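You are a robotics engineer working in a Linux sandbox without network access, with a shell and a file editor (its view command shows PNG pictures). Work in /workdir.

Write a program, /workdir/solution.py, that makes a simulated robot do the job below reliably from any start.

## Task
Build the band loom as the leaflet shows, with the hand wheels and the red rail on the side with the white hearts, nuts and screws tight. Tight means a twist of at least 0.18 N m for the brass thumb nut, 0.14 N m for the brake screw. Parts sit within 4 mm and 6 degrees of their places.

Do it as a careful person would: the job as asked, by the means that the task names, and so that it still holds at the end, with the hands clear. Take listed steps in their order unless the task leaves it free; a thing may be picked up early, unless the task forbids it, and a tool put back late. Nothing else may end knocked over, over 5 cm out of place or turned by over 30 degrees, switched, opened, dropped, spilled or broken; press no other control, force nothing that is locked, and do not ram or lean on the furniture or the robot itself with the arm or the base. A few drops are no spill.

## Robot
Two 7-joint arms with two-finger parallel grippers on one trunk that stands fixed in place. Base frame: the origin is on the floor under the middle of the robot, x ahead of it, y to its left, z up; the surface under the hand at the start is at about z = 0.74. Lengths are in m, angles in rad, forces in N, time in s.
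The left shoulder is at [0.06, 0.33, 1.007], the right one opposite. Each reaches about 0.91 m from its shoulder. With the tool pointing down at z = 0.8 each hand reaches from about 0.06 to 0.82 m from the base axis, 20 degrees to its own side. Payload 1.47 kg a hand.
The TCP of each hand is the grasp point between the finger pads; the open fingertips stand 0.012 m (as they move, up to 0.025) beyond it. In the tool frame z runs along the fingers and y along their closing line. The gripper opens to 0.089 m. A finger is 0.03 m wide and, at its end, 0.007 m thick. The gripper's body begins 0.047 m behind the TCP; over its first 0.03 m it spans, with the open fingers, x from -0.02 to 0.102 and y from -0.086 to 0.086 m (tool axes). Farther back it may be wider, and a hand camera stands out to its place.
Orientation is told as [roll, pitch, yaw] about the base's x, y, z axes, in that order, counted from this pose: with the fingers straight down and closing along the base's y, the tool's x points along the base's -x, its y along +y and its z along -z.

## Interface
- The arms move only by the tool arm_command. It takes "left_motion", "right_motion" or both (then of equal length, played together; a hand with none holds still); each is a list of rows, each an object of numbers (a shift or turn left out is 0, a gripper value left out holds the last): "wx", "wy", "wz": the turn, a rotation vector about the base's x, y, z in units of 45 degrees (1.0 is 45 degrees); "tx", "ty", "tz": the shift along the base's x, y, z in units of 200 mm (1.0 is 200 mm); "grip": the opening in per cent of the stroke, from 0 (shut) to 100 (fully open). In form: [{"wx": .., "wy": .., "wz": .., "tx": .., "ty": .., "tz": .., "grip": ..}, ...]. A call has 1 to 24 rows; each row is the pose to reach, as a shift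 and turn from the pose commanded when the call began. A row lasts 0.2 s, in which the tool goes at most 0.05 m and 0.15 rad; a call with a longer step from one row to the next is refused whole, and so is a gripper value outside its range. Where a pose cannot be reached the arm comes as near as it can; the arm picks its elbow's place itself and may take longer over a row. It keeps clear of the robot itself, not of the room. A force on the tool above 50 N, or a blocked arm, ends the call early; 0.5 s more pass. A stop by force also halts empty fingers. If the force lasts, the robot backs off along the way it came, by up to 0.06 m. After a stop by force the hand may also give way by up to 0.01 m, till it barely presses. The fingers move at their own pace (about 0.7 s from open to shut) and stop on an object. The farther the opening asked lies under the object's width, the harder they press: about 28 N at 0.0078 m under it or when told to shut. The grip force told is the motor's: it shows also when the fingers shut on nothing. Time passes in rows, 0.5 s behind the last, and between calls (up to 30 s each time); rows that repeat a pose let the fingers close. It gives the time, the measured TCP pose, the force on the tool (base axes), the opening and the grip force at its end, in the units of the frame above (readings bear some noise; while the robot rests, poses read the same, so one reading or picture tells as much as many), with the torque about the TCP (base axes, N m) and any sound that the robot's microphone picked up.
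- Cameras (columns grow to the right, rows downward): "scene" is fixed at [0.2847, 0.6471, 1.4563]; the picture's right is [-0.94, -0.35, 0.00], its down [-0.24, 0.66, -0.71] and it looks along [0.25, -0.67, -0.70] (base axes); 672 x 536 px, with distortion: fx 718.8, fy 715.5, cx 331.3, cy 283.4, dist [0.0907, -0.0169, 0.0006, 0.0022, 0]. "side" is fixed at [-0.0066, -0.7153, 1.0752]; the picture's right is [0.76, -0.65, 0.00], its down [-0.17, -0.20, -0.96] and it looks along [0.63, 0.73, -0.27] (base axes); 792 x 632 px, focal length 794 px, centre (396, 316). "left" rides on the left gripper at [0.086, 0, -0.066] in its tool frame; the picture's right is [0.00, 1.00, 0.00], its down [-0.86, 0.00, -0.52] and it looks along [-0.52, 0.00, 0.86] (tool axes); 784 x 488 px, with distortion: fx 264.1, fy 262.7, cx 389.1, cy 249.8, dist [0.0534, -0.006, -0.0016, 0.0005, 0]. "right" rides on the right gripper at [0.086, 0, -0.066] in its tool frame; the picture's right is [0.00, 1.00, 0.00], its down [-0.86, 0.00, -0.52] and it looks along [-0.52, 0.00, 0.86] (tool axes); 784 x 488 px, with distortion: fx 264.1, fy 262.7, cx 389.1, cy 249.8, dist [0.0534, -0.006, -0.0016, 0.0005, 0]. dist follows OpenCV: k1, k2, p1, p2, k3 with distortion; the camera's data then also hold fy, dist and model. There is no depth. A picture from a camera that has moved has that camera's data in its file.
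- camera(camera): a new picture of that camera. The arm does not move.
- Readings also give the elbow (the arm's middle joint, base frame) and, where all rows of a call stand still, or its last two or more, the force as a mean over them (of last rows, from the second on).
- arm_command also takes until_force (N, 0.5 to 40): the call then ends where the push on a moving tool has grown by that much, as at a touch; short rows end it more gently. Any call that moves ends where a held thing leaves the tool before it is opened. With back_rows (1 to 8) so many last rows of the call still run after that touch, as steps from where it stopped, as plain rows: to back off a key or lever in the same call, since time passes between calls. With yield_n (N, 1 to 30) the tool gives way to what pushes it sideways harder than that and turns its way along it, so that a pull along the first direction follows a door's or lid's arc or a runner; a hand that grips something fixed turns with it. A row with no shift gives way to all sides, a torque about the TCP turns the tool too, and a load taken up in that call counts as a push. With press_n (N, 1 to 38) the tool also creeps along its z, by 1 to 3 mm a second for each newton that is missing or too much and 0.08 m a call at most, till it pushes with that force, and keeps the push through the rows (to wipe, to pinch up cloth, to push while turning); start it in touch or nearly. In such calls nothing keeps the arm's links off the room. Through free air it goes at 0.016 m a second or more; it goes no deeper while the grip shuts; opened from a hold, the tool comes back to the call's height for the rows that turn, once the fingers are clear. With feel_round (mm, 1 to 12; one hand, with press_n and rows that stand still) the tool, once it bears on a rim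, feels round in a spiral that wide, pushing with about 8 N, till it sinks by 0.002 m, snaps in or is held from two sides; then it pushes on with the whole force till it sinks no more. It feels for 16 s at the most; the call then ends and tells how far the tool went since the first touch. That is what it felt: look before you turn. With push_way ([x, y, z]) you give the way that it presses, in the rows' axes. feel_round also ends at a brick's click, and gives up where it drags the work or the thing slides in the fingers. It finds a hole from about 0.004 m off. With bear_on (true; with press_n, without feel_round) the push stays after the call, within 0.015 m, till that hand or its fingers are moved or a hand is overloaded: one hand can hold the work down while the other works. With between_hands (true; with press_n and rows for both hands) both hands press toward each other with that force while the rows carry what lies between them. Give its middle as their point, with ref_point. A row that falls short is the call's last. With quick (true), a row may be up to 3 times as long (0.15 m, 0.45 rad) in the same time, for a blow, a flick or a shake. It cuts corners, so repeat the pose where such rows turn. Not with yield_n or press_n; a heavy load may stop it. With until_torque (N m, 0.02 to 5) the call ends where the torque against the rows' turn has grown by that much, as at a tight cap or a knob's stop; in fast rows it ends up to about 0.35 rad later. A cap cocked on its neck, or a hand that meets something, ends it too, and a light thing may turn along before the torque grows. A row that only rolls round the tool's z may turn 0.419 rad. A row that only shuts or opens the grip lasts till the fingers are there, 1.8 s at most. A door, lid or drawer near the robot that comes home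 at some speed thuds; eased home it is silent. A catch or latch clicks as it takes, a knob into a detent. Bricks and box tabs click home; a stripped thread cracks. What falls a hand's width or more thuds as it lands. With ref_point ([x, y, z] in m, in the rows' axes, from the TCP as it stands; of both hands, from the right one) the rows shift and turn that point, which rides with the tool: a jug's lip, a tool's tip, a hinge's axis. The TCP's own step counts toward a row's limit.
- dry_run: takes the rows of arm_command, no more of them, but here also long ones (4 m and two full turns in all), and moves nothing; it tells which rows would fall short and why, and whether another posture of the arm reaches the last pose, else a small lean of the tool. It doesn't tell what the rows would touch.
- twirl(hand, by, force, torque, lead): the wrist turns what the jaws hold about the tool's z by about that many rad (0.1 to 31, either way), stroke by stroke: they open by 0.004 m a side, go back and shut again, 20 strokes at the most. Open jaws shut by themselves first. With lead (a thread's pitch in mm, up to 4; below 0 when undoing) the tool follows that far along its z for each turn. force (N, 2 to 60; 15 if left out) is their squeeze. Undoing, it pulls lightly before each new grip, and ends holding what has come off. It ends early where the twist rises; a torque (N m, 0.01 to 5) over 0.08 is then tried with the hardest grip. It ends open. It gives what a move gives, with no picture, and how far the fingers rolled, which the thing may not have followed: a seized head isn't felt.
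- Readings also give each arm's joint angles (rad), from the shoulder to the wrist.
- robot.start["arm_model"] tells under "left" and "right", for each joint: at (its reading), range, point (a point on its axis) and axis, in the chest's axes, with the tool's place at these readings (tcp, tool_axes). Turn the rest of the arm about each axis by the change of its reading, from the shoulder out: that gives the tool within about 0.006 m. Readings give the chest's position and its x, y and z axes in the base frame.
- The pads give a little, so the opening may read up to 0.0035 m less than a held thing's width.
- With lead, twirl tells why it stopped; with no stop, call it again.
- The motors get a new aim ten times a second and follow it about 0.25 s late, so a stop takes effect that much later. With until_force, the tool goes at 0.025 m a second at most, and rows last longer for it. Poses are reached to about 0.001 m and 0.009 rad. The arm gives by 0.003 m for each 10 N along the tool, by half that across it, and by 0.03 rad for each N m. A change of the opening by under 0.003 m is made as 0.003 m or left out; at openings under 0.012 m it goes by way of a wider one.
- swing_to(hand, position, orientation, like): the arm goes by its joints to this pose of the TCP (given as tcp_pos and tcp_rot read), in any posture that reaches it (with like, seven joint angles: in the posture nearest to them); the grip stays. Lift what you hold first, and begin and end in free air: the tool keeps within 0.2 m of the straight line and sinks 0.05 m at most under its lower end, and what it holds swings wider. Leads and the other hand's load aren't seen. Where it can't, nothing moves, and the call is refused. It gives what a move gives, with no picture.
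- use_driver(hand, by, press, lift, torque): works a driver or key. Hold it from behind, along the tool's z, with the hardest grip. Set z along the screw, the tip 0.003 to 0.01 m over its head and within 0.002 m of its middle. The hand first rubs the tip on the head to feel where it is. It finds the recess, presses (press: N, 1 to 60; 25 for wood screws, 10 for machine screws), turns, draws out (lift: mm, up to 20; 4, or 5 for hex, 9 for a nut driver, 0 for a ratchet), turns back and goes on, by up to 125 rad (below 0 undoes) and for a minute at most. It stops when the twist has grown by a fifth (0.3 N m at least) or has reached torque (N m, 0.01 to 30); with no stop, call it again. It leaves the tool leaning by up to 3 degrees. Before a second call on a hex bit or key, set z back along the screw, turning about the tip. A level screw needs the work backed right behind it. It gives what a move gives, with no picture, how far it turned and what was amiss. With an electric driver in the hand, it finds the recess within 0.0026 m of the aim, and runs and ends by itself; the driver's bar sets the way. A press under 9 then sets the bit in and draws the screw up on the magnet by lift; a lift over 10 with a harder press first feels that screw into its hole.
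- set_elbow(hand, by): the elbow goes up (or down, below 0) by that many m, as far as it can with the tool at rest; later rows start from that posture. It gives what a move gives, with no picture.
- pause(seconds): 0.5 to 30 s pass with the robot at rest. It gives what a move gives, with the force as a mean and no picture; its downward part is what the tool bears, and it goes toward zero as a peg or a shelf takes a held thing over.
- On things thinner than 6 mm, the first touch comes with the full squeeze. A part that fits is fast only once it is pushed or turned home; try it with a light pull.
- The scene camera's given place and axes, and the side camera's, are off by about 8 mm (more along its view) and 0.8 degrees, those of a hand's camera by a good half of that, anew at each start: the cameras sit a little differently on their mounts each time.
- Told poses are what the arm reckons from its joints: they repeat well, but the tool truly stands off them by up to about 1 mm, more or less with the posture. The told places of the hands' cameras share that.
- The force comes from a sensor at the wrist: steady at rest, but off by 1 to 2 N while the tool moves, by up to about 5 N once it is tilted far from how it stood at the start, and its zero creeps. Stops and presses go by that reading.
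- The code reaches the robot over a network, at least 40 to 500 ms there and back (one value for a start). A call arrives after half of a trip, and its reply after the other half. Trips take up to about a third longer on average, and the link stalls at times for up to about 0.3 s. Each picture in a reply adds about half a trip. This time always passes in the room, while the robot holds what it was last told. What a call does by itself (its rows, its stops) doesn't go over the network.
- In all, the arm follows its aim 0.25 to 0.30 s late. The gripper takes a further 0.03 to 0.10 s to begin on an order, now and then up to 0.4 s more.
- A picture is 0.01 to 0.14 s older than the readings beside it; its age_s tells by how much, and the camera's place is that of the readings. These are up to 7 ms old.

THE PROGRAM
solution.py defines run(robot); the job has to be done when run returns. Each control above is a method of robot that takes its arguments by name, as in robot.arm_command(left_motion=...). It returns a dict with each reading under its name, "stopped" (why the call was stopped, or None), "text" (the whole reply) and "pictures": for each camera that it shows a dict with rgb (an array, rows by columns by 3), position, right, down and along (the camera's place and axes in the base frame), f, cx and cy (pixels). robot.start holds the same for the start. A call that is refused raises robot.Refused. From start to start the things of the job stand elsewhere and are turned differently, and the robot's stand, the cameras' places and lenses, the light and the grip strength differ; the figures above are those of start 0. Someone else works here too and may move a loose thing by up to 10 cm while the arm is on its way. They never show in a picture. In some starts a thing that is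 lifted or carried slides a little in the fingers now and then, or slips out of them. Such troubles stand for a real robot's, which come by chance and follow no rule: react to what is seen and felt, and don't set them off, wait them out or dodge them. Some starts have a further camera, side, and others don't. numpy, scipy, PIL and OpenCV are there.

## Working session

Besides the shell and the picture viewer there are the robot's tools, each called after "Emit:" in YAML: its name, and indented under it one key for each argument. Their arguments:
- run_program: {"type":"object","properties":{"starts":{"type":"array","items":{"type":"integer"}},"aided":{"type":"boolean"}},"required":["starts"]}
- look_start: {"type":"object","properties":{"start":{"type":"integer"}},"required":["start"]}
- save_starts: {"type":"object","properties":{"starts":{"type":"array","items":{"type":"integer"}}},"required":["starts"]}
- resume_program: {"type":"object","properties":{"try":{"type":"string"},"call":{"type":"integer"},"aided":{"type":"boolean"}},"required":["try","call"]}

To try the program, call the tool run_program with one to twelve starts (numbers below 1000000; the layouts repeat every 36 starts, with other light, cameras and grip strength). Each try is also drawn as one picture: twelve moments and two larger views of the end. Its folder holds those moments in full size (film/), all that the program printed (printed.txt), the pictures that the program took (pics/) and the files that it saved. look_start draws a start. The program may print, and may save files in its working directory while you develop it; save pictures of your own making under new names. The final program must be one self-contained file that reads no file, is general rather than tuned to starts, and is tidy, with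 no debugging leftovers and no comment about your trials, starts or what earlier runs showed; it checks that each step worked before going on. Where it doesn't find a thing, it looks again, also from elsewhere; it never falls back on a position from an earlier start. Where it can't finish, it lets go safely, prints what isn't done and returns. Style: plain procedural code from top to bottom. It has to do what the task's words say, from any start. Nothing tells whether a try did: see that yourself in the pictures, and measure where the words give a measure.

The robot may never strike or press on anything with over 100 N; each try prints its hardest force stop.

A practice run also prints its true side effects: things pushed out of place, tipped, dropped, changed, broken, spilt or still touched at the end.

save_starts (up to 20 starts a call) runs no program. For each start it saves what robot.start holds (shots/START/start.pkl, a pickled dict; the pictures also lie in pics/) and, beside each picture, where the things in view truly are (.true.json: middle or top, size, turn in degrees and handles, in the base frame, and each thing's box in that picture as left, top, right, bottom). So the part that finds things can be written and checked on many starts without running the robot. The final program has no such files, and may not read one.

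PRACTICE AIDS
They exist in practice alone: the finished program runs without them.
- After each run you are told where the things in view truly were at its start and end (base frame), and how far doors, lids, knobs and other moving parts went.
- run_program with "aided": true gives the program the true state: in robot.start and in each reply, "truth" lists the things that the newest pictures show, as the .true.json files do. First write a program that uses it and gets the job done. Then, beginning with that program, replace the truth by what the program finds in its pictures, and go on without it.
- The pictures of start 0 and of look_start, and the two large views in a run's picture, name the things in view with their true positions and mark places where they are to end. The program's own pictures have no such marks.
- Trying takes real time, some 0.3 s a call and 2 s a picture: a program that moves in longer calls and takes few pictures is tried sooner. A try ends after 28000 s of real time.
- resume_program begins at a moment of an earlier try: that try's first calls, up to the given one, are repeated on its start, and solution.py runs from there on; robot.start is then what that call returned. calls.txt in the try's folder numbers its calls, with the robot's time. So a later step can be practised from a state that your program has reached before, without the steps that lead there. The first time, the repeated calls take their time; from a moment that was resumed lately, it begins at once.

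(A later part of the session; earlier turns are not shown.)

```bash
cd /workdir; cat src/e_find.py
```

```text
# ---------------------------------------------------------------- finding things

def covers(kind, points, margin):
    """Which points lie over the mat or the base, grown by the margin."""
    over = np.zeros(len(points), bool)
    for thing in every(kind):
        reach = S["models"][kind]["boxes"][0, 1, :2] + margin
        over |= (np.abs(apply(inverse(thing["pose"]), points)[:, :2]) < reach).all(1)
    return over


def grounds(middle, reach, step, margin):
    """Grid points round a place, on each surface that may bear a thing there."""
    x, y = np.meshgrid(*(np.arange(-r, r + step, step) for r in np.broadcast_to(reach, 2)))
    points = np.c_[x.ravel() + middle[0], y.ravel() + middle[1], np.zeros(x.size)]
    if not every("mat"):
        return points + MAT_Z * Z
    off_base = ~covers("base", points, -margin)
    return np.vstack([points[off_base & ~covers("mat", points, -margin)] + TABLE_Z * Z,
                      points[off_base & covers("mat", points, margin)] + MAT_Z * Z,
                      points[covers("base", points, margin)] + BASE_Z * Z])


def ground_under(point):
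    return BASE_Z if covers("base", point[None], 0)[0] else MAT_Z if covers("mat", point[None], 0)[0] else TABLE_Z


def orientations(model, step, leaning):
    """The orientations in which a thing may lie, or else lean."""
    ups = model["rests"]
    if leaning:
        slopes = [a for a in np.arange(0, 360, 22.5) if a % 90 or model["round"]]
        ups = [turn(axis, a) @ up for axis, up in ((Y, Z), (X, Z))[:2 - model["round"]] for a in slopes]
    headings = turn(Z, np.arange(0, 360, 180 / np.ceil(min(model["size"] / step * 1.2, 45))))
    R = np.concatenate([headings @ turn_onto(up, Z) for up in ups])
    return R[distinct(model, R, 3 if len(headings) > 40 else 7)]


def search_step(model):
    return np.clip(model["size"] / 14, 2.5 * MM, 8 * MM)


def prepared(view, colour, others):
    """A view with its distances to the edges of a colour, and the depth at which known things block it."""
    depth = np.where(view["free"], np.float32(9), np.float32(0))
    for thing in others:
        if thing["kind"] not in ("mat", "base", "leaflet"):
            for box in S["models"][thing["kind"]]["hulls"]:
                uv, local = project(view, apply(thing["pose"], list(itertools.product(*box.T))))
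                if local[:, 2].min() > 0.02:
                    covered = cv2.fillConvexPoly(np.zeros(depth.shape, np.uint8), cv2.convexHull(uv.astype(np.int32)), 1)
                    np.minimum(depth, local[:, 2].max(), out=depth, where=covered > 0)
    coloured = has_colour(view["rgb"], colour).astype(np.uint8)
    distances = edge_distances(view, coloured)
    return dict(view, distances=distances, depth=depth.astype(np.float16),
                nearest=np.where(cv2.dilate(coloured, np.ones((7, 7))), distances.min(0), np.uint8(255)))


def in_sight(view, points):
    """Which points a prepared view shows, their pixels and their depths."""
    uv, local = project(view, points)
    return (at_pixels(view["depth"], uv) > local[..., 2]) & (local[..., 2] > 0.03), uv, local[..., 2]


def match(model, poses, views, slack, least=-1):
    """How well the outline at each pose lies on edges in the views; poses that fall under the least are given up."""
    tally, alive = np.zeros((len(poses), 2)), np.ones(len(poses), bool)
    for view in views:
        shown = np.flatnonzero(alive)
        shown = shown[in_sight(view, poses[shown, :3, 3])[0] | (model["size"] > 0.1)]
        for first in range(0, len(shown), 4000):
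            some = shown[first:first + 4000]
            tally[some] += np.transpose(outline_match(model, poses[some], view, slack))
        alive &= tally[:, 1] > least * tally[:, 0] - 0.2
    return alive * tally[:, 1] / (tally[:, 0] + 0.6)


def guesses(model, views, middle, reach, thorough):
    """Poses on a grid round a place at which the model may be, the likeliest first."""
    step = search_step(model)
    thickness = np.sort(model["high"] - model["low"])[1]
    ground = grounds(middle, reach, step, min(model["size"] / 3, 0.03))
    choices = [(ground, orientations(model, step, False))]
    if thorough:
        choices.append((ground, orientations(model, step, True)))
    elif model["size"] < 0.05:
        brink = covers("mat", ground, 0.02) & ~covers("mat", ground, -0.01)
        choices.append((ground[brink], orientations(model, step, True)))
    poses, scores = np.zeros((0, 4, 4)), np.zeros(0)
    for points, R in choices:
        heights = np.round(lowest(model, R), 3)
        for height in np.unique(heights):
            seeds, votes = points + height * Z, np.zeros((2, len(points)))
            for view in views:
                shown, uv, depth = in_sight(view, seeds)
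                near = at_pixels(view["nearest"], uv)
                votes += [shown, shown & (near < 255) & (near * depth / view["f"] / 4 < thickness / 2 + step)]
            seeds = seeds[(votes[1] >= min(len(views), 2)) & (votes[1] >= 0.5 * votes[0])]
            for some in np.array_split(seeds, len(seeds) * np.sum(heights == height) // 40000 + 1):
                fresh = pose(some[:, None], R[heights == height]).reshape(-1, 4, 4)
                poses, scores = np.concatenate([poses, fresh]), np.r_[scores, match(model, fresh, views, step, 0.35)]
                best = np.argsort(-scores)[:min(np.count_nonzero(scores), 20000)]
                poses, scores = poses[best], scores[best]
    return poses


def polished(model, poses, views):
    """The best matching pose round each of these rough ones, and its match."""
    random = np.random.default_rng(0)
    for reach in search_step(model) * np.array([0.9, 0.45, 0.25]):
        steps = random.uniform(-reach, reach, (90, 4)) * (np.arange(90) > 0)[:, None]
        tries = pose(poses[:, None, :3, 3] + steps[:, :3] * [1, 1, 0.3],
                     turn(Z, np.degrees(steps[:, 3] / model["radius"])) @ poses[:, None, :3, :3])
        scores = match(model, tries.reshape(-1, 4, 4), views, reach / 2).reshape(len(poses), -1)
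        poses = tries[np.arange(len(poses)), scores.argmax(1)]
    return poses, scores.max(1)


def laid_flat(model, T):
    """The pose in which the thing rests on the surface under it, if it nearly does."""
    ups = (model["flips"] @ model["rests"].T).transpose(0, 2, 1).reshape(-1, 3)
    up = T[2, :3]
    if model["round"]:
        ups = np.c_[np.outer(length(ups[:, :2]), unit(up[:2])), ups[:, 2]]
    rest = ups[np.argmax(ups @ up)]
    if rest @ up < 0.96:
        return None
    R = turn_onto(T[:3, :3] @ rest, Z) @ T[:3, :3]
    return pose([*T[:2, 3], ground_under(T[:3, 3]) + lowest(model, R)], R)


def settle(kind, T, views, others):
    """Fits a thing as it lies flat and as it leans; gives the merit and the pose of the more credible fit."""
    model, fits = S["models"][kind], []
    free = fit_pose(kind, T, views, others, (3, 3, 2, 1.5))
    flat = laid_flat(model, T)
    flat = laid_flat(model, free) if flat is None else pose(T[:3, 3], flat[:3, :3])
    if flat is not None:
        flat = fit_pose(kind, flat, views, others, (3, 2, 1.5, 1.5), (0.02, 0.02, 3e-4, 1e-4, 1e-4, 0.5))
        fits.append((merit(kind, flat, views, others) - hovering(kind, flat), flat))
    fits.append((merit(kind, free, views, others) - hovering(kind, free) - 0.05, free))
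    return max(fits, key=lambda fit: fit[0])


def hovering(kind, T):
    """What speaks against a pose that touches no surface or sinks into one, unless it is at a seat."""
    if any(length(spot_pose(seat)[:2, 3] - T[:2, 3]) < 4 * MM for seat in empty_seats(kind)):
        return 0
    below = [level for level in (TABLE_Z, MAT_Z, BASE_Z) if level <= ground_under(T[:3, 3]) + 0.009]
    height = T[2, 3] - lowest(S["models"][kind], T[:3, :3]) - np.array(below)
    return (np.clip(20 * (height - 2 * MM), 0, 0.12) + np.clip(25 * (-height - 1 * MM), 0, 0.5)).min()


def look_alikes(model, T):
    """Other poses in which the thing would fill much the same room: turned over or round, or slid along."""
    extent, middle = model["high"] - model["low"], (model["high"] + model["low"]) / 2
    if model["size"] < 0.06:
        bulk, R = model["body"].mean(0), orientations(model, 0.003, False)
        poses = pose(apply(T, bulk) - R @ bulk, R)
        poses[:, 2, 3] = ground_under(T[:3, 3]) + lowest(model, R)
        return np.concatenate([poses, [T @ pose(2 * bulk[2] * Z, turn(X, 180))]])
    R = Rotation.create_group("O").as_matrix()
    R = np.concatenate([[np.eye(3)], R[np.abs(np.abs(R) @ extent - extent).max(1) < 5 * MM]])
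    poses = [T @ pose(middle - r @ middle, r) for r in R[distinct(model, R, 10)]]
    poses = np.array([other for other in poses if (laid_flat(model, other) is None) == (laid_flat(model, T) is None)])
    slides = np.arange(-48, 49, 4) * MM if model["size"] > 0.1 else [0]
    return shifted(poses[:, None], np.outer(slides, T[:3, np.argmax(extent)])).reshape(-1, 4, 4)


def overlaps(kind, T, others):
    body = apply(T, S["models"][kind]["body"])
    return any(inside(S["models"][t["kind"]], apply(inverse(t["pose"]), body)).mean() > (0.45 if t["kind"] == "base" else 0.25)
               for t in others if t["kind"] != "mat")


def nearest_views(views, point, count):
    """The prepared views that show a point from nearest by."""
    showing = [view for view in views if in_sight(view, point)[0]]
    return sorted(showing, key=lambda view: length(project(view, point)[1]))[:count]


def empty_seats(kind):
    return [seat for seat in S["seats"] if seat["kind"] == kind and seat["on"]["pose"] is not None and not seat["part"]]


def seat_guesses(kind, middle, reach):
    """For each empty seat of this kind near a place, poses from down in it to up on its rim."""
    return [shifted(spot_pose(seat), np.outer(np.arange(-THREAD * bool(seat["torque"]), min(seat["depth"], 0.025), 0.003), Z))
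            for seat in empty_seats(kind) if (np.abs(spot_pose(seat)[:2, 3] - middle[:2]) < np.add(reach, 0.01)).all()]


def candidates(kind, views, middle, reach, thorough, count):
    """The best fitting thing of this kind at each of the likeliest places."""
    model, others, places, found = S["models"][kind], known(), [], []
    views = [prepared(view, model["colour"], others) for view in views]
    poses = guesses(model, views, middle, reach, thorough)
    for T in seat_guesses(kind, middle, reach):
        near = nearest_views(views, T[0, :3, 3], 6)
        if near:
            places.append((*polished(model, T, near), near))
    while len(poses) and len(places) < 3 * count + 2:
        here = length(poses[:, :3, 3] - poses[0, :3, 3]) < min(0.4 * model["size"], 0.03)
        tries, poses = poses[here][:300], poses[~here]
        near = nearest_views(views, tries[0, :3, 3], 6)
        if near and not overlaps(kind, tries[0], others):
            places.append((*polished(model, tries[distinct(model, tries[:, :3, :3], 25)[:6]], near), near))
    for tries, scores, near in sorted(places, key=lambda place: -place[1].max()):
        tries = tries[np.argsort(-scores)[:3]]
        if len(found) == count or overlaps(kind, tries[0], [c for c in found if c["merit"] > SURE]):
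            continue
        fits = [settle(kind, T, near, others) for T in tries]
        score, T = max(fits, key=lambda fit: fit[0])
        if score > 0.3:
            tries = look_alikes(model, T)
            tries = polished(model, tries, near)[0] if len(tries) < 25 else tries
            tries = sorted(tries, key=lambda T: -merit(kind, T, near[:3], others, 4))[:3]
            score, T = max(fits + [settle(kind, T, near, others) for T in tries], key=lambda fit: fit[0])
        found.append(dict(kind=kind, pose=T, merit=score, views=[dict(view, distances=None, depth=None, nearest=None) for view in near[:4]]))
    return found


def merit(kind, T, views, others, radius=2.5):
    score, count = agreement(kind, T, views, others, radius)
    return score * count / (count + 0.25)


def known(without=()):
    return [t for t in S["things"] if t["pose"] is not None and not any(t is w for w in without)]


def find(things, views, middle, reach, least=SURE, thorough=False):
    """Gives the things that have no pose the best fitting ones near a place; tells the doubtful fits left over."""
    kinds = [thing["kind"] for thing in lost(things)]
    found = [c for kind in sorted(set(kinds)) for c in candidates(kind, views, middle, reach, thorough, len(kinds) + 2)]
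    found.sort(key=lambda c: -c["merit"])
    for c in found:
        waiting = [thing for thing in lost(things) if thing["kind"] == c["kind"]]
        if waiting and c["merit"] > least and not overlaps(c["kind"], c["pose"], known()):
            waiting[0].update(c)
    return [c for c in found if c["merit"] > 0.25 and not overlaps(c["kind"], c["pose"], known())]


def lost(things):
    return [thing for thing in things if thing["pose"] is None]


def look(hand, target, count, distance=0.26):
    """Takes pictures of a place from sides that differ as much as the arm allows."""
    ray = CAMERA_AXES @ unit(np.array([0, -0.3, 1]))
    downward = turn(Y, np.degrees(np.arcsin(-ray[0]))) @ TOOL_AT_ZERO
    leans = [np.eye(3)] + [turn(turn(Z, a) @ X, b) for a in range(0, 360, 30) for b in (18, 33, 48)]
    R = (np.array(leans)[:, None] @ turn(Z, np.arange(0, 360, 30)) @ downward).reshape(-1, 3, 3)
    R = R[R[:, 2, 2] < -0.7]
    tools, rays = pose(target - R @ (CAMERA_AT + distance * ray), R), R @ ray
    joints, usable = in_reach(hand, tools)
    around = obstacles()
    usable &= (hand_room(tools, FULL_GAP, around) > 0.015) & (gaps(forearm_boxes(hand, joints), around) > 0.015)
    for other in known():
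        if length(other["pose"][:3, 3] - target) > 0.03 and other["kind"] not in ("mat", "base"):
            back = inverse(other["pose"])
            usable &= ~blocked(S["models"][other["kind"]], apply(back, target - distance * rays), apply(back, target), 0)
    views, fresh = [], np.full(len(R), 2.0)
    while len(views) < count and usable.any():
        effort = np.abs(joints - natural_joints(hand)).max(1)
        k = np.argmax(np.where(usable, fresh - 0.2 * effort - 2 * np.abs(rays[:, 2] + 0.92) - R[:, 2, 2], -9))
        usable[k] = False
        try:
            travel(hand, tools[k], None if S["held"][hand] else FULL_GAP)
        except Blocked:
            continue
        views.append(take_view(hand))
        apart = np.arccos(np.clip((np.einsum("nij,ij->n", R, R[k]) - 1) / 2, -1, 1))
        fresh = np.minimum(fresh, np.minimum(length(rays - rays[k]) / 0.6, 1) + np.minimum(apart / 1.4, 1))
    return views


def calibrate(views, radii):
    """Finds how the cameras sit on their mounts and how far the joints read off, together with the base's pose."""
    base = every("base")[0]
    prior = np.diag(1 / np.square([1, 1, 1e-6, 1e-6, 1e-6, 1] + 2 * ([0.0015] * 6 + [0.0003] * 7)))
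    for radius in radii:
        offsets = [np.r_[step_between(S["mount"][hand], np.eye(4)), -S["zero"][hand]] for hand in HANDS]
        H, g = prior.copy(), prior @ np.concatenate([np.zeros(6), *offsets])
        for view in views:
            edges = shown_edges(S["models"]["base"], base["pose"], view, known([base]))
            edges = edges[np.abs(edges[:, 2]) < 1e-4]
            if len(edges) > 30:
                e = edge_misses(edges, base["pose"], view, radius)
                shift, spin = view["levers"][:3].T, view["levers"][3:].T
                by_joints = -e["by_thing"] @ np.c_[shift + np.cross(spin, base["pose"][:3, 3] - view["tool"][:3, 3]), spin].T
                J = np.hstack([e["by_thing"]] + [np.c_[e["by_camera"], by_joints] * (view["hand"] == hand) for hand in HANDS])
                H, g = H + J.T * e["weight"] @ J, g + J.T * e["weight"] @ e["miss"]
        steps = np.linalg.solve(H, g)
        base["pose"] = nudged(base["pose"], steps[:6])
        for hand, step in zip(HANDS, steps[6:].reshape(2, 13)):
            S["mount"][hand] = S["mount"][hand] @ nudged(np.eye(4), step[:6])
            S["zero"][hand] = S["zero"][hand] + step[6:]
        for view in views:
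            place_view(view)
```

```bash
cd /workdir; cat src/b_model.py src/d_see.py
```

```text
# ---------------------------------------------------------------- solid models

def inside(model, points):
    """Which points lie in the model's solids."""
    p = points[:, None]
    hit = ((p > model["boxes"][:, 0]) & (p < model["boxes"][:, 1])).all(2).any(1)
    r, z0, z1, x, y = model["drums"].T
    return hit | ((np.hypot(p[..., 0] - x, p[..., 1] - y) < r) & (p[..., 2] > z0) & (p[..., 2] < z1)).any(1)


def blocked(model, points, eye, margin):
    """Which sight lines from the points to the eye pass through the model, grown by the margin."""
    p, d = points[:, None], (eye - points)[:, None] + 1e-9
    a, b = (model["boxes"][:, 0] - margin - p) / d, (model["boxes"][:, 1] + margin - p) / d
    hit = (np.maximum(np.minimum(a, b).max(2), 0) < np.minimum(np.maximum(a, b).min(2), 1)).any(1)
    if len(model["drums"]):
        r, z0, z1, x, y = model["drums"].T
        px, py, flat = p[..., 0] - x, p[..., 1] - y, d[..., 0] ** 2 + d[..., 1] ** 2
        middle = -(px * d[..., 0] + py * d[..., 1]) / flat
        half = np.sqrt(np.maximum(middle ** 2 - (px * px + py * py - (r + margin) ** 2) / flat, 0))
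        a, b = (z0 - margin - p[..., 2]) / d[..., 2], (z1 + margin - p[..., 2]) / d[..., 2]
        enter = np.maximum(np.maximum(np.minimum(a, b), middle - half), 0)
        hit |= (enter < np.minimum(np.minimum(np.maximum(a, b), middle + half), 1)).any(1)
    return hit


def line_samples(a, b, spacing):
    """Rows of point, tangent and shift by the bevel along a line."""
    n = max(int(round(length(b - a) / spacing)), 1)
    return np.c_[a + (b - a) * (np.arange(n)[:, None] + 0.5) / n, np.tile(unit(b - a), (n, 1)), np.zeros((n, 3))]


def ring_samples(r, z, x, y, spacing):
    n = max(int(2 * np.pi * r / spacing), 10)
    a = np.arange(n) * 2 * np.pi / n
    return np.c_[x + r * np.cos(a), y + r * np.sin(a), np.full(n, z), -np.sin(a), np.cos(a), np.zeros((n, 4))]


def solid(boxes=(), drums=()):
    """Boxes and drums in mm as a model, with a box round each drum for the clearance tests."""
    boxes = np.array(boxes, float).reshape(-1, 3, 2).transpose(0, 2, 1) * MM
    drums = np.array(drums, float).reshape(-1, 5) * MM
    hulls = np.array(list(boxes) + [[[x - r, y - r, z0], [x + r, y + r, z1]] for r, z0, z1, x, y in drums])
    return dict(boxes=boxes, drums=drums, hulls=hulls)


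def make_model(shape):
    """The solids of a shape, points on its edges and points in its body."""
    model = solid(shape.get("boxes", ()), shape.get("drums", ()))
    low, high = model["hulls"][:, 0].min(0), model["hulls"][:, 1].max(0)
    size = length(high - low)
    spacing = np.clip(size / 22, 2.5 * MM, 7 * MM)
    edges = [ring_samples(r, z, x, y, spacing) for r, z0, z1, x, y in model["drums"] for z in (z0, z1)]
    for box in model["boxes"]:
        for axis, i, j in itertools.product(range(3), (0, 1), (0, 1)):
            ends = np.tile(box[np.roll([0, i, j], axis), range(3)], (2, 1))
            ends[:, axis] = box[:, axis]
            edges.append(line_samples(*ends, spacing))
    edges = np.vstack(edges)
    level = np.abs(edges[:, 5:6]) < 0.5
    u = np.where(level, Z, X)
    v = np.cross(edges[:, 3:6], u)
    corners = np.array([a * u + b * v for a in (-1, 1) for b in (-1, 1)])
    filled = np.array([inside(model, edges[:, :3] + 0.2 * MM * corner) for corner in corners])
    edges[:, 6:] = shape.get("bevel", 0.12) * MM * (corners * filled[..., None]).sum(0) * (2 - filled.sum(0))[:, None]
    edges = [edges[filled.sum(0) % 2 == 1]]
    edges += [ring_samples(*np.array(ring) * MM, spacing) for ring in shape.get("rings", ())]
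    for x0, x1, y0, y1, z in shape.get("pits", ()):
        corners = np.array([(x0, y0, z), (x1, y0, z), (x1, y1, z), (x0, y1, z)]) * MM
        edges += [line_samples(corners[k - 1], corners[k], 4 * MM) for k in range(4)]
    body = low + (high - low) * np.random.default_rng(0).uniform(0.06, 0.94, (600, 3))
    flips = np.array([np.eye(3)] + ([turn(shape["flip"], 180)] if "flip" in shape else []))
    body = body[inside(model, body)][:60]
    patches = [(body, shape["colour"])] + ([(np.outer(shape["shank"], Z * MM), "steel")] if "shank" in shape else [])
    return dict(model, edges=np.vstack(edges), body=body, patches=patches, size=size, spacing=spacing,
                low=low, high=high, radius=length(np.maximum(-low, high)), round=not len(model["boxes"]), flips=flips,
                colour=shape["colour"], rests=np.array(shape.get("rests", [Z])))


def angles_to(model, R, others):
    """The angles in degrees from an orientation to others, not counting turns that change nothing."""
    between = np.swapaxes(others @ model["flips"][:, None], -1, -2) @ R
    cosine = between[..., 2, 2] if model["round"] else (np.trace(between, axis1=-2, axis2=-1) - 1) / 2
    return np.degrees(np.arccos(np.clip(cosine.max(0), -1, 1)))


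def distinct(model, R, degrees):
    """The numbers of the orientations that differ from all earlier ones."""
    left, kept = np.arange(len(R)), []
    while len(left):
        kept.append(left[0])
        left = left[angles_to(model, R[left[0]], R[left]) > degrees]
    return kept


def visible_edges(model, eye):
    """The edge and outline points that show from an eye given in the model's frame."""
    edges = [model["edges"]]
    for r, z0, z1, x, y in model["drums"]:
        away = np.hypot(eye[0] - x, eye[1] - y)
        if away > 1.5 * r:
            for a in np.arctan2(eye[1] - y, eye[0] - x) + np.array([-1, 1]) * np.arccos(r / away):
                foot = np.array([x + r * np.cos(a), y + r * np.sin(a), z0])
                edges.append(line_samples(foot, foot + Z * (z1 - z0), model["spacing"]))
    edges = np.vstack(edges)
    edges = edges[~blocked(model, edges[:, :3], eye, -0.1 * MM)]
    return np.c_[edges[:, :3] + edges[:, 6:], edges[:, 3:6]]


def outline_table(model):
    """For 12 x 24 viewing directions, 36 of the edge points that show."""
    if "table" not in model:
        ways = [turn(Z, 15 * j - 172.5) @ turn(Y, 15 * i + 7.5) @ Z for i in range(12) for j in range(24)]
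        rows = [visible_edges(model, (0.3 + model["size"]) * way) for way in ways]
        model["table"] = np.array([e[np.linspace(0, len(e) - 1, 36).astype(int)] for e in rows], np.float32)
    return model["table"]


def lowest(model, R):
    """How far the model reaches below its origin, for one orientation or many."""
    up = R[..., 2, :][..., None, :]
    middle, half = model["boxes"].mean(1), np.diff(model["boxes"], axis=1)[:, 0] / 2
    r, z0, z1, x, y = model["drums"].T
    boxes = (np.abs(up) * half - up * middle).sum(-1)
    drums = (r * np.hypot(up[..., 0], up[..., 1]) - np.minimum(up[..., 2] * z0, up[..., 2] * z1)
             - up[..., 0] * x - up[..., 1] * y)
    return np.concatenate([boxes, drums], -1).max(-1)


def tip_reach(gap):
    """How far the fingertips stand beyond the TCP at an opening."""
    return np.sqrt(0.055 ** 2 - (0.0355 - (FULL_GAP - gap) / 2) ** 2) - 0.030


def finger_boxes(gap):
    """The fingers (four boxes) and their links in the tool frame, in mm."""
    g, e = gap / 2 / MM, tip_reach(gap) / MM
    side = [(15, g, g + 7, e - 12, e), (16, g, g + 16, e - 42, e - 9), (15, g, g + 28, e - 60, e - 40),
            (13, 20, g + 52, -90, e - 56)]
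    return [(-x, x, *sorted((s * y0, s * y1)), z0, z1) for x, y0, y1, z0, z1 in side for s in (-1, 1)]


def finger_model(gap):
    return solid(finger_boxes(gap))


def hand_model(gap):
    """Fingers, body, camera and wrist in the tool frame."""
    return solid(finger_boxes(gap) + [(-31, 31, -55, 55, -160, -47), (68, 112, -16, 16, -100, -52),
                                      (30, 80, -8, 8, -130, -80), (-58, -30, -17, 17, -123, -77),
                                      (-45, 45, -50, 50, -300, -150)])


def placed_boxes(model, T):
    """Frames and half sizes of a model's boxes at one pose or many."""
    frames = T[..., None, :, :] @ pose(model["hulls"].mean(1))
    return frames, np.broadcast_to(np.diff(model["hulls"], axis=1)[:, 0] / 2, frames.shape[:-2] + (3,))


def gaps(boxes, others, far=0.03):
    """The free distance from each of the boxes to the nearest of the others, up to far."""
    frames, halves = boxes[0].reshape(-1, 4, 4), boxes[1].reshape(-1, 3)
    result, middles, radii = np.full(len(frames), far), frames[:, :3, 3].copy(), length(halves)
    for frame, half in zip(*others):
        t = (middles - frame[:3, 3]) @ frame[:3, :3]
        near = np.flatnonzero(length(np.maximum(np.abs(t) - half, 0)) - radii < result)
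        if not len(near):
            continue
        axes = np.swapaxes(frames[near, :3, :3], 1, 2) @ frame[:3, :3]
        crossed = np.cross(axes[:, :, None], np.eye(3)).reshape(-1, 9, 3)
        ways = np.concatenate([axes, np.broadcast_to(np.eye(3), axes.shape), crossed], 1)
        apart = (np.abs(ways @ t[near, :, None]) - np.abs(ways @ np.swapaxes(axes, 1, 2)) @ halves[near, :, None]
                 )[..., 0] - np.abs(ways) @ half
        apart = np.where(length(ways) > 0.05, apart / np.maximum(length(ways), 0.05), -1)
        result[near] = np.minimum(result[near], apart.max(1))
    return result.reshape(boxes[0].shape[:-2])



# ---------------------------------------------------------------- pictures

def make_view(picture, hand, tool, levers, gap):
    """A picture freed of its distortion, with its edges and the part of it that the fingers leave free."""
    f, cx, cy = picture["f"], picture["cx"], picture["cy"]
    height, width = picture["rgb"].shape[:2]
    lens, ideal = (np.array([[f, 0, cx], [0, fy, cy], [0, 0, 1]]) for fy in (picture.get("fy", f), f))
    u, v = cv2.initUndistortRectifyMap(lens, np.array(picture.get("dist", np.zeros(5)), float), None, ideal,
                                       (width, height), cv2.CV_32FC1)
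    rgb = cv2.GaussianBlur(cv2.remap(picture["rgb"].astype(np.float32), u, v, cv2.INTER_CUBIC), (0, 0), 0.6)
    axes = Rotation.from_matrix(np.array([picture["right"], picture["down"], picture["along"]]).T).as_matrix()
    view = dict(hand=hand, told=tool, levers=levers, on_tool=inverse(tool) @ pose(picture["position"], axes), gap=gap, f=f,
                centre=np.array([cx, cy]), rgb=np.clip(rgb + 0.5, 0, 255).astype(np.uint8),
                framed=(u > 3) & (u < width - 4) & (v > 3) & (v < height - 4))
    place_view(view)
    fingers = np.zeros((height, width), np.uint8)
    for box in finger_model(gap)["boxes"]:
        corners = project(view, apply(view["tool"], list(itertools.product(*box.T))))[0]
        cv2.fillConvexPoly(fingers, cv2.convexHull(corners.astype(np.int32)), 1)
    view["free"] = view["framed"] & (cv2.dilate(fingers, np.ones((9, 9))) == 0)
    dx, dy = (cv2.Sobel(rgb, cv2.CV_32F, *order) for order in ((1, 0), (0, 1)))
    heading = np.arctan2((2 * dx * dy).sum(2), (dx * dx - dy * dy).sum(2)) / 2 + np.pi / 2
    edges = cv2.Canny(dx.astype(np.int16), dy.astype(np.int16), 22, 40, L2gradient=True) > 0
    view["edges"] = np.where(edges & view["free"], (heading * 16 / np.pi).astype(int) % 16, -9).astype(np.int8)
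    return view


def take_view(hand):
    picture = command("camera", camera=hand)["pictures"][hand]
    return make_view(picture, hand, *joint_state(hand), finger_gap(hand))


def place_view(view):
    """Sets where the tool and its camera truly stood, by the calibration."""
    view["tool"] = nudged(view["told"], view["levers"] @ S["zero"][view["hand"]])
    view["camera"] = view["tool"] @ view["on_tool"] @ S["mount"][view["hand"]]


def project(view, points):
    """Pixels of points, and the points in the camera's frame."""
    local = apply(inverse(view["camera"]), points)
    return local[..., :2] / np.maximum(local[..., 2:], 1e-3) * view["f"] + view["centre"], local


def at_pixels(image, uv):
    """The picture's values at pixels; those outside it read as its border."""
    height, width = image.shape[:2]
    return image[np.clip(uv[..., 1] + 0.5, 0, height - 1).astype(int), np.clip(uv[..., 0] + 0.5, 0, width - 1).astype(int)]


def has_colour(rgb, colour):
    """Which pixels of a picture have the colour."""
    hue, saturation, brightness = cv2.split(cv2.cvtColor(rgb * np.float32(1 / 255), cv2.COLOR_RGB2HSV))
    return np.any([((hue - h0) % 360 <= h1 - h0) & (saturation >= s0) & (saturation <= s1) & (brightness >= b0)
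                   & (brightness <= b1) for h0, h1, s0, s1, b0, b1 in COLOURS[colour]], 0)


def edge_distances(view, coloured):
    """For 8 headings, each pixel's distance in quarter pixels to an edge that runs that way beside the colour."""
    edges = np.where(cv2.dilate(coloured, np.ones((5, 5))) > 0, view["edges"], -9)
    away = (((edges < 0) | ((edges - 2 * k + 1) & 15 > 3)).astype(np.uint8) for k in range(8))
    return np.array([cv2.convertScaleAbs(np.minimum(cv2.distanceTransform(a, cv2.DIST_L2, 3), 63), alpha=4) for a in away])


def outline_match(model, poses, view, slack, edges=None):
    """For many poses: the share of the outline that is in the picture, and the share that lies near edges."""
    T = (inverse(view["camera"]) @ poses).astype(np.float32)
    if edges is None:
        way = -unit(np.einsum("nij,ni->nj", T[:, :3, :3], T[:, :3, 3]))
        row = np.minimum(np.arccos(np.clip(way[:, 2], -1, 1)) * 12 / np.pi, 11).astype(int)
        column = (np.arctan2(way[:, 1], way[:, 0]) * 12 / np.pi + 12).astype(int) % 24
        edges = outline_table(model)[row * 24 + column]
    turned = edges.reshape(*edges.shape[:-2], -1, 3).astype(np.float32) @ np.swapaxes(T[:, :3, :3], 1, 2)
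    points, tangents = turned[:, 0::2] + T[:, None, :3, 3], turned[:, 1::2]
    depth = np.maximum(points[..., 2], 1e-3)
    x, y = points[..., 0] / depth, points[..., 1] / depth
    heading = np.arctan2(tangents[..., 1] - y * tangents[..., 2], tangents[..., 0] - x * tangents[..., 2])
    height, width = view["free"].shape
    u = np.clip(x * view["f"] + np.float32(view["centre"][0] + 0.5), 0, width - 1).astype(np.int32)
    v = np.clip(y * view["f"] + np.float32(view["centre"][1] + 0.5), 0, height - 1).astype(np.int32)
    shown = view["free"][v, u]
    away = view["distances"][(heading * (8 / np.pi) + 8).astype(np.int32) % 8, v, u]
    near = 1 - away / np.minimum(6 + 4 * slack * view["f"] / depth, 250)
    return shown.mean(1), (shown * np.maximum(near, 0)).mean(1)


def unhidden(view, points, others):
    """Which points none of the other things hides."""
    eye, seen = view["camera"][:3, 3], np.ones(len(points), bool)
    sight = unit(points - eye)
    for other in others:
        model, back = S["models"][other["kind"]], inverse(other["pose"])
        close = np.flatnonzero(length(np.cross(sight, other["pose"][:3, 3] - eye)) < model["radius"])
        if len(close) and other["kind"] != "mat":
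            seen[close] &= ~blocked(model, apply(back, points[close]), apply(back, eye), -0.4 * MM)
    return seen


def shown_edges(model, T, view, others):
    """The model's edge points that a view shows, in the model's frame."""
    eye = view["camera"][:3, 3]
    edges = visible_edges(model, apply(inverse(T), eye))
    points, back = apply(T, edges[:, :3]), inverse(view["tool"])
    keep = at_pixels(view["framed"], project(view, points)[0])
    keep &= ~blocked(finger_model(view["gap"]), apply(back, points), apply(back, eye), 1 * MM)
    return edges[keep][unhidden(view, points[keep], others)]


def edge_misses(edges, T, view, radius):
    """How far across, in pixels, the nearest picture edge is from each model edge point, and how that changes."""
    points = apply(T, edges[:, :3])
    uv, local = project(view, points)
    along = unit(project(view, points + 0.2 * MM * edges[:, 3:] @ T[:3, :3].T)[0] - uv)
    across = along[:, ::-1] * [-1, 1]
    offsets = np.arange(-np.ceil(radius) - 1, np.ceil(radius) + 1.1, 0.5)
    grid = (uv[:, None, None] + across[:, None, None] * offsets[:, None]
            + along[:, None, None] * np.array([-1, 1])[:, None, None]).astype(np.float32).reshape(len(uv), -1, 2)
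    strips = cv2.remap(view["rgb"], grid, None, cv2.INTER_CUBIC).astype(np.float32).reshape(len(uv), 2, -1, 3)
    profile = strips.mean(1)
    slope = length(profile[:, 2:] - profile[:, :-2])
    before, peak, after = slope[:, :-2], slope[:, 1:-1], slope[:, 2:]
    straight = length(strips[:, 0, 2:-2] - strips[:, 1, 2:-2]) < peak + 3
    offsets = offsets[2:-2] + 0.25 * (before - after) / np.minimum(before - 2 * peak + after, -1e-6)
    merit = np.where((peak >= before) & (peak > after) & (peak > 4) & straight & (np.abs(offsets) < radius),
                     peak / (peak + 8) * np.exp(-(offsets / radius) ** 2), 0)
    best = np.arange(len(uv)), merit.argmax(1)
    pull = np.c_[across, -(across * local[:, :2]).sum(1) / local[:, 2]] * view["f"] / local[:, 2:]
    miss = np.where(merit[best] > 0, offsets[best], 0)
    weight = np.where(merit[best] > 0, peak[best] / (peak[best] + 8) / (1 + (3 * miss / radius) ** 2), 0)
    outward = pull @ view["camera"][:3, :3].T
    return dict(miss=miss, weight=weight, by_thing=np.c_[outward, np.cross(points - T[:3, 3], outward)],
                by_camera=-np.c_[pull, np.cross(local, pull)])


def fit_pose(kind, T, views, others=(), radii=(4, 3, 2, 1.5, 1.5), spread=(0.02, 0.02, 0.02, 0.5, 0.5, 0.5), axes=np.eye(3)):
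    """Moves a model onto the edges in the views; spread tells how far it may shift and turn along the axes."""
    model, start = S["models"][kind], T
    both = np.kron(np.eye(2), axes)
    prior = both @ np.diag(1 / np.square(spread)) @ both.T
    for k, radius in enumerate(radii):
        if k % 2 == 0:
            shown = [(view, shown_edges(model, T, view, others)) for view in views]
        H, g = prior.copy(), prior @ step_between(T, start)
        for view, edges in shown:
            if len(edges) > 5:
                e = edge_misses(edges, T, view, radius)
                H += e["by_thing"].T * e["weight"] @ e["by_thing"]
                g += e["by_thing"].T * e["weight"] @ e["miss"]
        T = nudged(T, np.linalg.solve(H, g))
    return T


def colour_share(model, T, view, others):
    """How well the thing's colour shows where it should, from 0 to 1."""
    shares = [1]
    for patch, colour in model["patches"]:
        points = apply(T, patch)
        uv = project(view, points)[0]
        coloured = has_colour(at_pixels(view["rgb"], uv)[None], colour)[0]
        coloured = coloured[unhidden(view, points, others) & at_pixels(view["free"], uv)]
        shares.append((coloured.sum() + 1) / (0.7 * len(coloured) + 1))
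    return min(shares)


def agreement(kind, T, views, others=(), radius=2.5):
    """How well the views bear out a thing at a pose, from 0 to 1, and how many whole views of it they hold."""
    model, total, count = S["models"][kind], 0, 0
    for view in views:
        edges = shown_edges(model, T, view, others)
        if len(edges) > 5:
            e = edge_misses(edges, T, view, radius)
            share = len(edges) / len(visible_edges(model, apply(inverse(T), view["camera"][:3, 3])))
            on_edges = np.mean((e["weight"] > 0) * np.exp(-(e["miss"] / (0.48 * radius)) ** 2))
            total, count = total + share * on_edges * colour_share(model, T, view, others), count + share
    return total / max(count, 1e-9), count
```

```bash
cd /workdir; cat dev/lib.py dev/rec.py dev/ed.py dev/build.py dev/r1.py dev/tight.py dev/fl.sh
```

```text
"""dev: load the src modules into one namespace"""
import glob,sys,pickle,time,numpy as np,cv2
sys.path.insert(0,'/workdir/dev')
for _f in sorted(glob.glob('/workdir/src/*.py')):
    exec(compile(open(_f).read(),_f,'exec'),globals())
from viz import sheet
np.set_printoptions(precision=4,suppress=True,linewidth=170)
def offline(start=0):
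    st=pickle.load(open(f'/workdir/shots/{start}/start.pkl','rb'))
    S.update(reading=st,arms=st['arm_model'],chest=np.array(st['chest position']),things=[],seats=[],failed=[],held={h:None for h in HANDS},mount={h:np.eye(4) for h in HANDS},zero={h:np.zeros(7) for h in HANDS})
    if 'models' not in S: S['models']={k:make_model(v) for k,v in SHAPES.items()}
    return st
def old_views(path,he=None):
    out=[]
    for p in pickle.load(open(path,'rb')):
        h=p['cam']
        if h not in HANDS: continue
        S['reading']=p['reading']
        if he is not None:
            e=np.load(he); S['mount'][h]=pose(e[3:],Rotation.from_rotvec(e[:3]).as_matrix().T)
        out.append(make_view(p,h,tool_pose(h),finger_gap(h)))
    return out
def overlay(view,things,sc=1,crop=None,others=(),size=None,pad=15):
    im=np.clip(view['rgb'],0,255).astype(np.uint8); lo=np.zeros(2,int)
    H,W=im.shape[:2]
    if crop is not None:
        m=S['models'][crop['kind']]; uv=project(view,apply(crop['pose'],m['edges'][:,:3]))[0]
        lo=np.clip(uv.min(0)-pad,0,[W-10,H-10]).astype(int); hi=np.clip(uv.max(0)+pad,lo+10,[W,H]).astype(int)
        im=im[lo[1]:hi[1],lo[0]:hi[0]]
        if size: sc=size/max(im.shape[:2])
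    im=np.ascontiguousarray(cv2.resize(im,None,fx=sc,fy=sc,interpolation=cv2.INTER_CUBIC))
    for t in things:
        if t['pose'] is None: continue
        e=shown_edges(S['models'][t['kind']],t['pose'],view,[o for o in others if o is not t and o['pose'] is not None])
        if not len(e): continue
        for q in (project(view,apply(t['pose'],e[:,:3]))[0]-lo+0.5)*sc-0.5:
            cv2.circle(im,(int(round(q[0])),int(round(q[1]))),1 if sc>1.1 else 0,(255,0,255),-1)
    return im
def desc(T):
    return f"{(T[:3,3]*1000).round(1).tolist()} yaw {np.degrees(np.arctan2(T[1,0],T[0,0])):.1f} tilt {np.degrees(np.arccos(np.clip(T[2,2],-1,1))):.1f}"
def load(run):
    d=pickle.load(open(glob.glob(f'/workdir/runs/{run}*/rec.pkl')[0],'rb')); S['mount']=d['mount']; S['zero']=d['zero']; S['things']=d['things']; return d
def rview(r):
    p=dict(r['picture']); p['rgb']=cv2.imdecode(p['rgb'],1); return make_view(p,r['hand'],r['tool'],r['levers'],r['gap'])
from truth import truth
NAMES={'wooden washer':'washer','brake rail':'red rail','plain rail':'blue rail','rigid heddle':'heddle','brass thumb nut':'nut','brake screw':'screw'}
def true_list(s): return [dict(t,kind=NAMES.get(t['name'],t['name'])) for t in truth(s%36)]
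SURV=['007_start0','007_start5']+[f'008_start{s}' for s in (2,3,6,8,9,12,16,19,21,30)]
def load(run):
    d=pickle.load(open(f'/workdir/runs/{run}/rec.pkl','rb')); S['mount']=d['mount']; S['zero']=d['zero']; S['things']=d['things']; return d
def records(run):
    out=[]
    with open(glob.glob(f'/workdir/runs/{run}/rec.bin')[0],'rb') as f:
        while True:
            try: out.append(pickle.load(f))
            except EOFError: return out
def at(r):
    S['mount']=r['mount']; S['zero']=r['zero']; S['things']=r['things']; return rview(r)
def runs(prefix): 
    import os
    return sorted(os.path.basename(p) for p in glob.glob('/workdir/runs/'+prefix+'*'))
_records=records
def records(run):
    R=_records(run)
    if run.startswith('012'):
        c=pickle.load(open('/workdir/dev/cal012.pkl','rb'))[run]
        for r in R:
            r['mount'],r['zero']=c['mount'],c['zero']
            for t in r['things']:
                if t['kind']=='base' and t['pose'] is not None: t['pose']=levelled(t['pose'],BASE_Z)
    return R
def surveyed(R): return next(i for i,r in enumerate(R) if sum(t['kind']=='screw' and t['pose'] is not None for t in r['things'])==2)
"""dev: logging and recording around the src modules"""
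import lib,pickle,time,traceback,numpy as np,cv2,resource
from lib import S,desc
T0=time.time(); NP=[0]; TRUTH=[None]
def log(*a):
    with open('log.txt','a') as f: print(f"[{time.time()-T0:4.0f} {S['reading']['time'] if 'reading' in S else 0:4.0f}]",*a,file=f)
lib.log=log
lib.say=lambda *a:None
_cmd=lib.command; NC=[0]
def command(control,**k):
    try: r=_cmd(control,**k)
    except Exception as e: log('REFUSED',control,str(e)[:300]); raise
    NC[0]+=1
    if control=='camera':
        h=k['camera']; p=dict(r['pictures'][h]); p['rgb']=cv2.imencode('.png',p['rgb'])[1]; TRUTH[0]=r.get('truth')
        with open('rec.bin','ab') as f: pickle.dump(dict(picture=p,hand=h,tool=lib.joint_state(h)[0],levers=lib.joint_state(h)[1],gap=lib.finger_gap(h),truth=r.get('truth'),call=NC[0],mount=dict(S['mount']),zero=dict(S['zero']),things=[dict(kind=t['kind'],pose=t['pose']) for t in S['things']],held=S['held'][h] and dict(kind=S['held'][h]['kind'],in_hand=S['held'][h]['in_hand'],width=S['held'][h]['width'])),f)
        log(f'#{NC[0]} picture {NP[0]}',h); NP[0]+=1
    else:
        h=k.get('hand') or ('left' if 'left_motion' in k else 'right')
        o={a:b for a,b in k.items() if a not in('hand','left_motion','right_motion','position','orientation','like','push_way')}
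        log(f"#{NC[0]} {control[:5]} {h[0]} n={len(k.get(h+'_motion',[]))} {o or ''} p={np.round(np.array(r[h+'_tcp_pos'])*1000,1).tolist()} r={np.round(np.degrees(r[h+'_tcp_rot'])).astype(int).tolist()} F={r[h+'_contact_force']} gap={r[h+'_finger_gap']*1000:.1f} q357={np.round(r[h+'_joint angles'],1)[[2,4,6]].tolist()} {(r['stopped'] or '').replace('the force on the tool changed by as much as was asked; the commanded pose now lies on the row','touch').split(chr(39)+'s line')[0]}")
        extra=[l for l in r['text'].split('\n') if l and not l.startswith(('left_','right_','chest','time','left joints','right joints','stopped','truth'))]
        if extra: log('    ',extra)
    return r
lib.command=command
lib.desc=desc
def checkpoint(tag=''):
    pickle.dump({k:v for k,v in S.items() if k not in('robot','models')},open(f'state{NC[0]}.pkl','wb')); log(f'=== checkpoint {NC[0]} {tag} {resource.getrusage(0).ru_maxrss>>10}MB cpu {time.process_time():.0f}')
    if NC[0] and not S.get('listed'):
        S['listed']=1
        for t in S['things']: log('  have',t['kind'],desc(t['pose']),round(t.get('merit',0),2))
lib.checkpoint=checkpoint
def restore(robot,path):
    S.update(pickle.load(open(path,'rb'))); S['robot']=robot; S['reading']=robot.start
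    S['models']={k:lib.make_model(v) for k,v in lib.SHAPES.items()}; NC[0]=int(path.split('state')[-1][:-4])
def show_truth(kinds=None):
    for t in (TRUTH[0] or []):
        k=lib.NAMES.get(t['name'],t['name'])
        if kinds is None or k in kinds: log('   truth',k,t['centre'],t.get('yaw'),t.get('tilt'))
def guarded(f,*a):
    try: f(*a)
    except Exception: print(traceback.format_exc()[-900:]); log(traceback.format_exc())
    log('END')
def sub(f,a,b,n=1):
    f=f if f.startswith('/') else '/workdir/'+f
    s=open(f).read(); assert s.count(a)>=1,(f,a); open(f,'w').write(s.replace(a,b) if n==0 else s.replace(a,b,n))
def put(f,name,text):
    """replace a whole top-level function"""
    import re
    f='/workdir/'+f; s=open(f).read(); m=re.search(r'^def '+name+r'\(.*?(?=^def |^# ---|\Z)',s,re.S|re.M); assert m,name
    end=m.end()==len(s)
    open(f,'w').write((s[:m.start()]+(text.strip('\n')+('\n' if end else '\n\n\n') if text else '')+s[m.end():]).rstrip('\n')+'\n')
"""build.py final|dev -> /workdir/solution.py"""
import sys,glob,re
src=''.join(open(f).read() for f in sorted(glob.glob('/workdir/src/*.py')))
if sys.argv[1]=='final':
    lines=[l for l in src.split('\n') if not re.match(r'\s*(log|checkpoint)\(',l)]
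    src='\n'.join(lines).replace('say(','print(')
    src=re.sub(r'\n+(# -{20})',r'\n\n\n\1',src)
else:
    rec=open('/workdir/dev/rec.py').read().split('\n',1)[1]
    rec=rec.replace('import lib,','import ').replace('from lib import S,desc\n','')
    rec=re.sub(r'^lib\.(\w+)=\1\n','',rec,flags=re.M).replace('lib.','')
    desc=re.search(r'^def desc.*?\n.*?\n',open('/workdir/dev/lib.py').read(),re.M|re.S)[0]
    src+='\n\n'+desc+rec+'\n_run=run\ndef run(robot): guarded(_run,robot)\n'
open(sys.argv[2] if len(sys.argv)>2 else '/workdir/solution.py','w').write(src)
import lib
from lib import *
lib.log=print
offline(5)
R=records('016_start77')
S.update(pickle.load(open('/workdir/runs/016_start77/state471.pkl','rb')))
# the last grooved post is the false positive
g=[t for t in S['things'] if t['kind']=='grooved post']
for t in g: print(desc(t['pose']))
bad=[t for t in g if loose([t])][0]; bad['pose']=None
views=[rview(R[i]) for i in (59,60,61)]
seat=empty_seats('grooved post')[0]; T=spot_pose(seat); print(desc(T))
print('overlaps',overlaps('grooved post',T,known()), [ (t['kind'],inside(S['models'][t['kind']],apply(inverse(t['pose']),apply(T,S['models']['grooved post']['body']))).mean()) for t in known() if t['kind']=='base'])
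print('merit',merit('grooved post',T,views,known()))
for c in candidates('grooved post',views,T[:3,3],0.012,True,3): print(round(c['merit'],2),desc(c['pose']),overlaps('grooved post',c['pose'],known()))
import sys; sys.path.insert(0,'/workdir/dev')
import lib,rec
from lib import *
def main(robot):
    rec.restore(robot,'/workdir/runs/016_start72/state468.pkl')
    for seat,sense in zip([s for s in S['seats'] if s['torque']],(1,-1,1,-1)):
        thing,kind=seat['part'],seat['kind']
        radius, underside = S["models"][kind]["drums"][0, :2]
        gap, rise = 2 * radius + PLAY, underside + 2 * MM + tip_reach(2 * radius) - THREAD
        tools = pose(spot_pose(seat)[:3, 3] + rise * Z, turn(Z, np.arange(0, 360, 15)) @ TOOL_AT_ZERO)
        costs = efforts(tools, gap, HOVER, obstacles([thing]))
        k, g = np.unravel_index(np.argmin(costs), costs.shape); hand=HANDS[k]
        travel(hand, backed(tools[g], APPROACH), gap)
        reach_in(hand,tools[g]); grip(hand,0)
        r=lib.command('pause',seconds=0.5); t0=r[hand+'_wrist_torque'][2]; y0=tool_pose(hand); out=[]
        for i in range(14):
            r=lib.command('arm_command',**{hand+'_motion':[dict(wz=-sense*0.02/(np.pi/4))]*3})
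            out.append((round(float(step_between(y0,tool_pose(hand))[5]),3),round(r[hand+'_wrist_torque'][2]-t0,3)))
        print(kind,'tighten' if sense>0 else 'undo',out)
        back_off(hand,gap)
def run(robot): rec.guarded(main,robot)
#!/bin/bash
grep -v "^\[.*\] #\|have\|checkpoint\|^\[.*\]      \[" /workdir/runs/$1/log.txt | cut -c7-170
```

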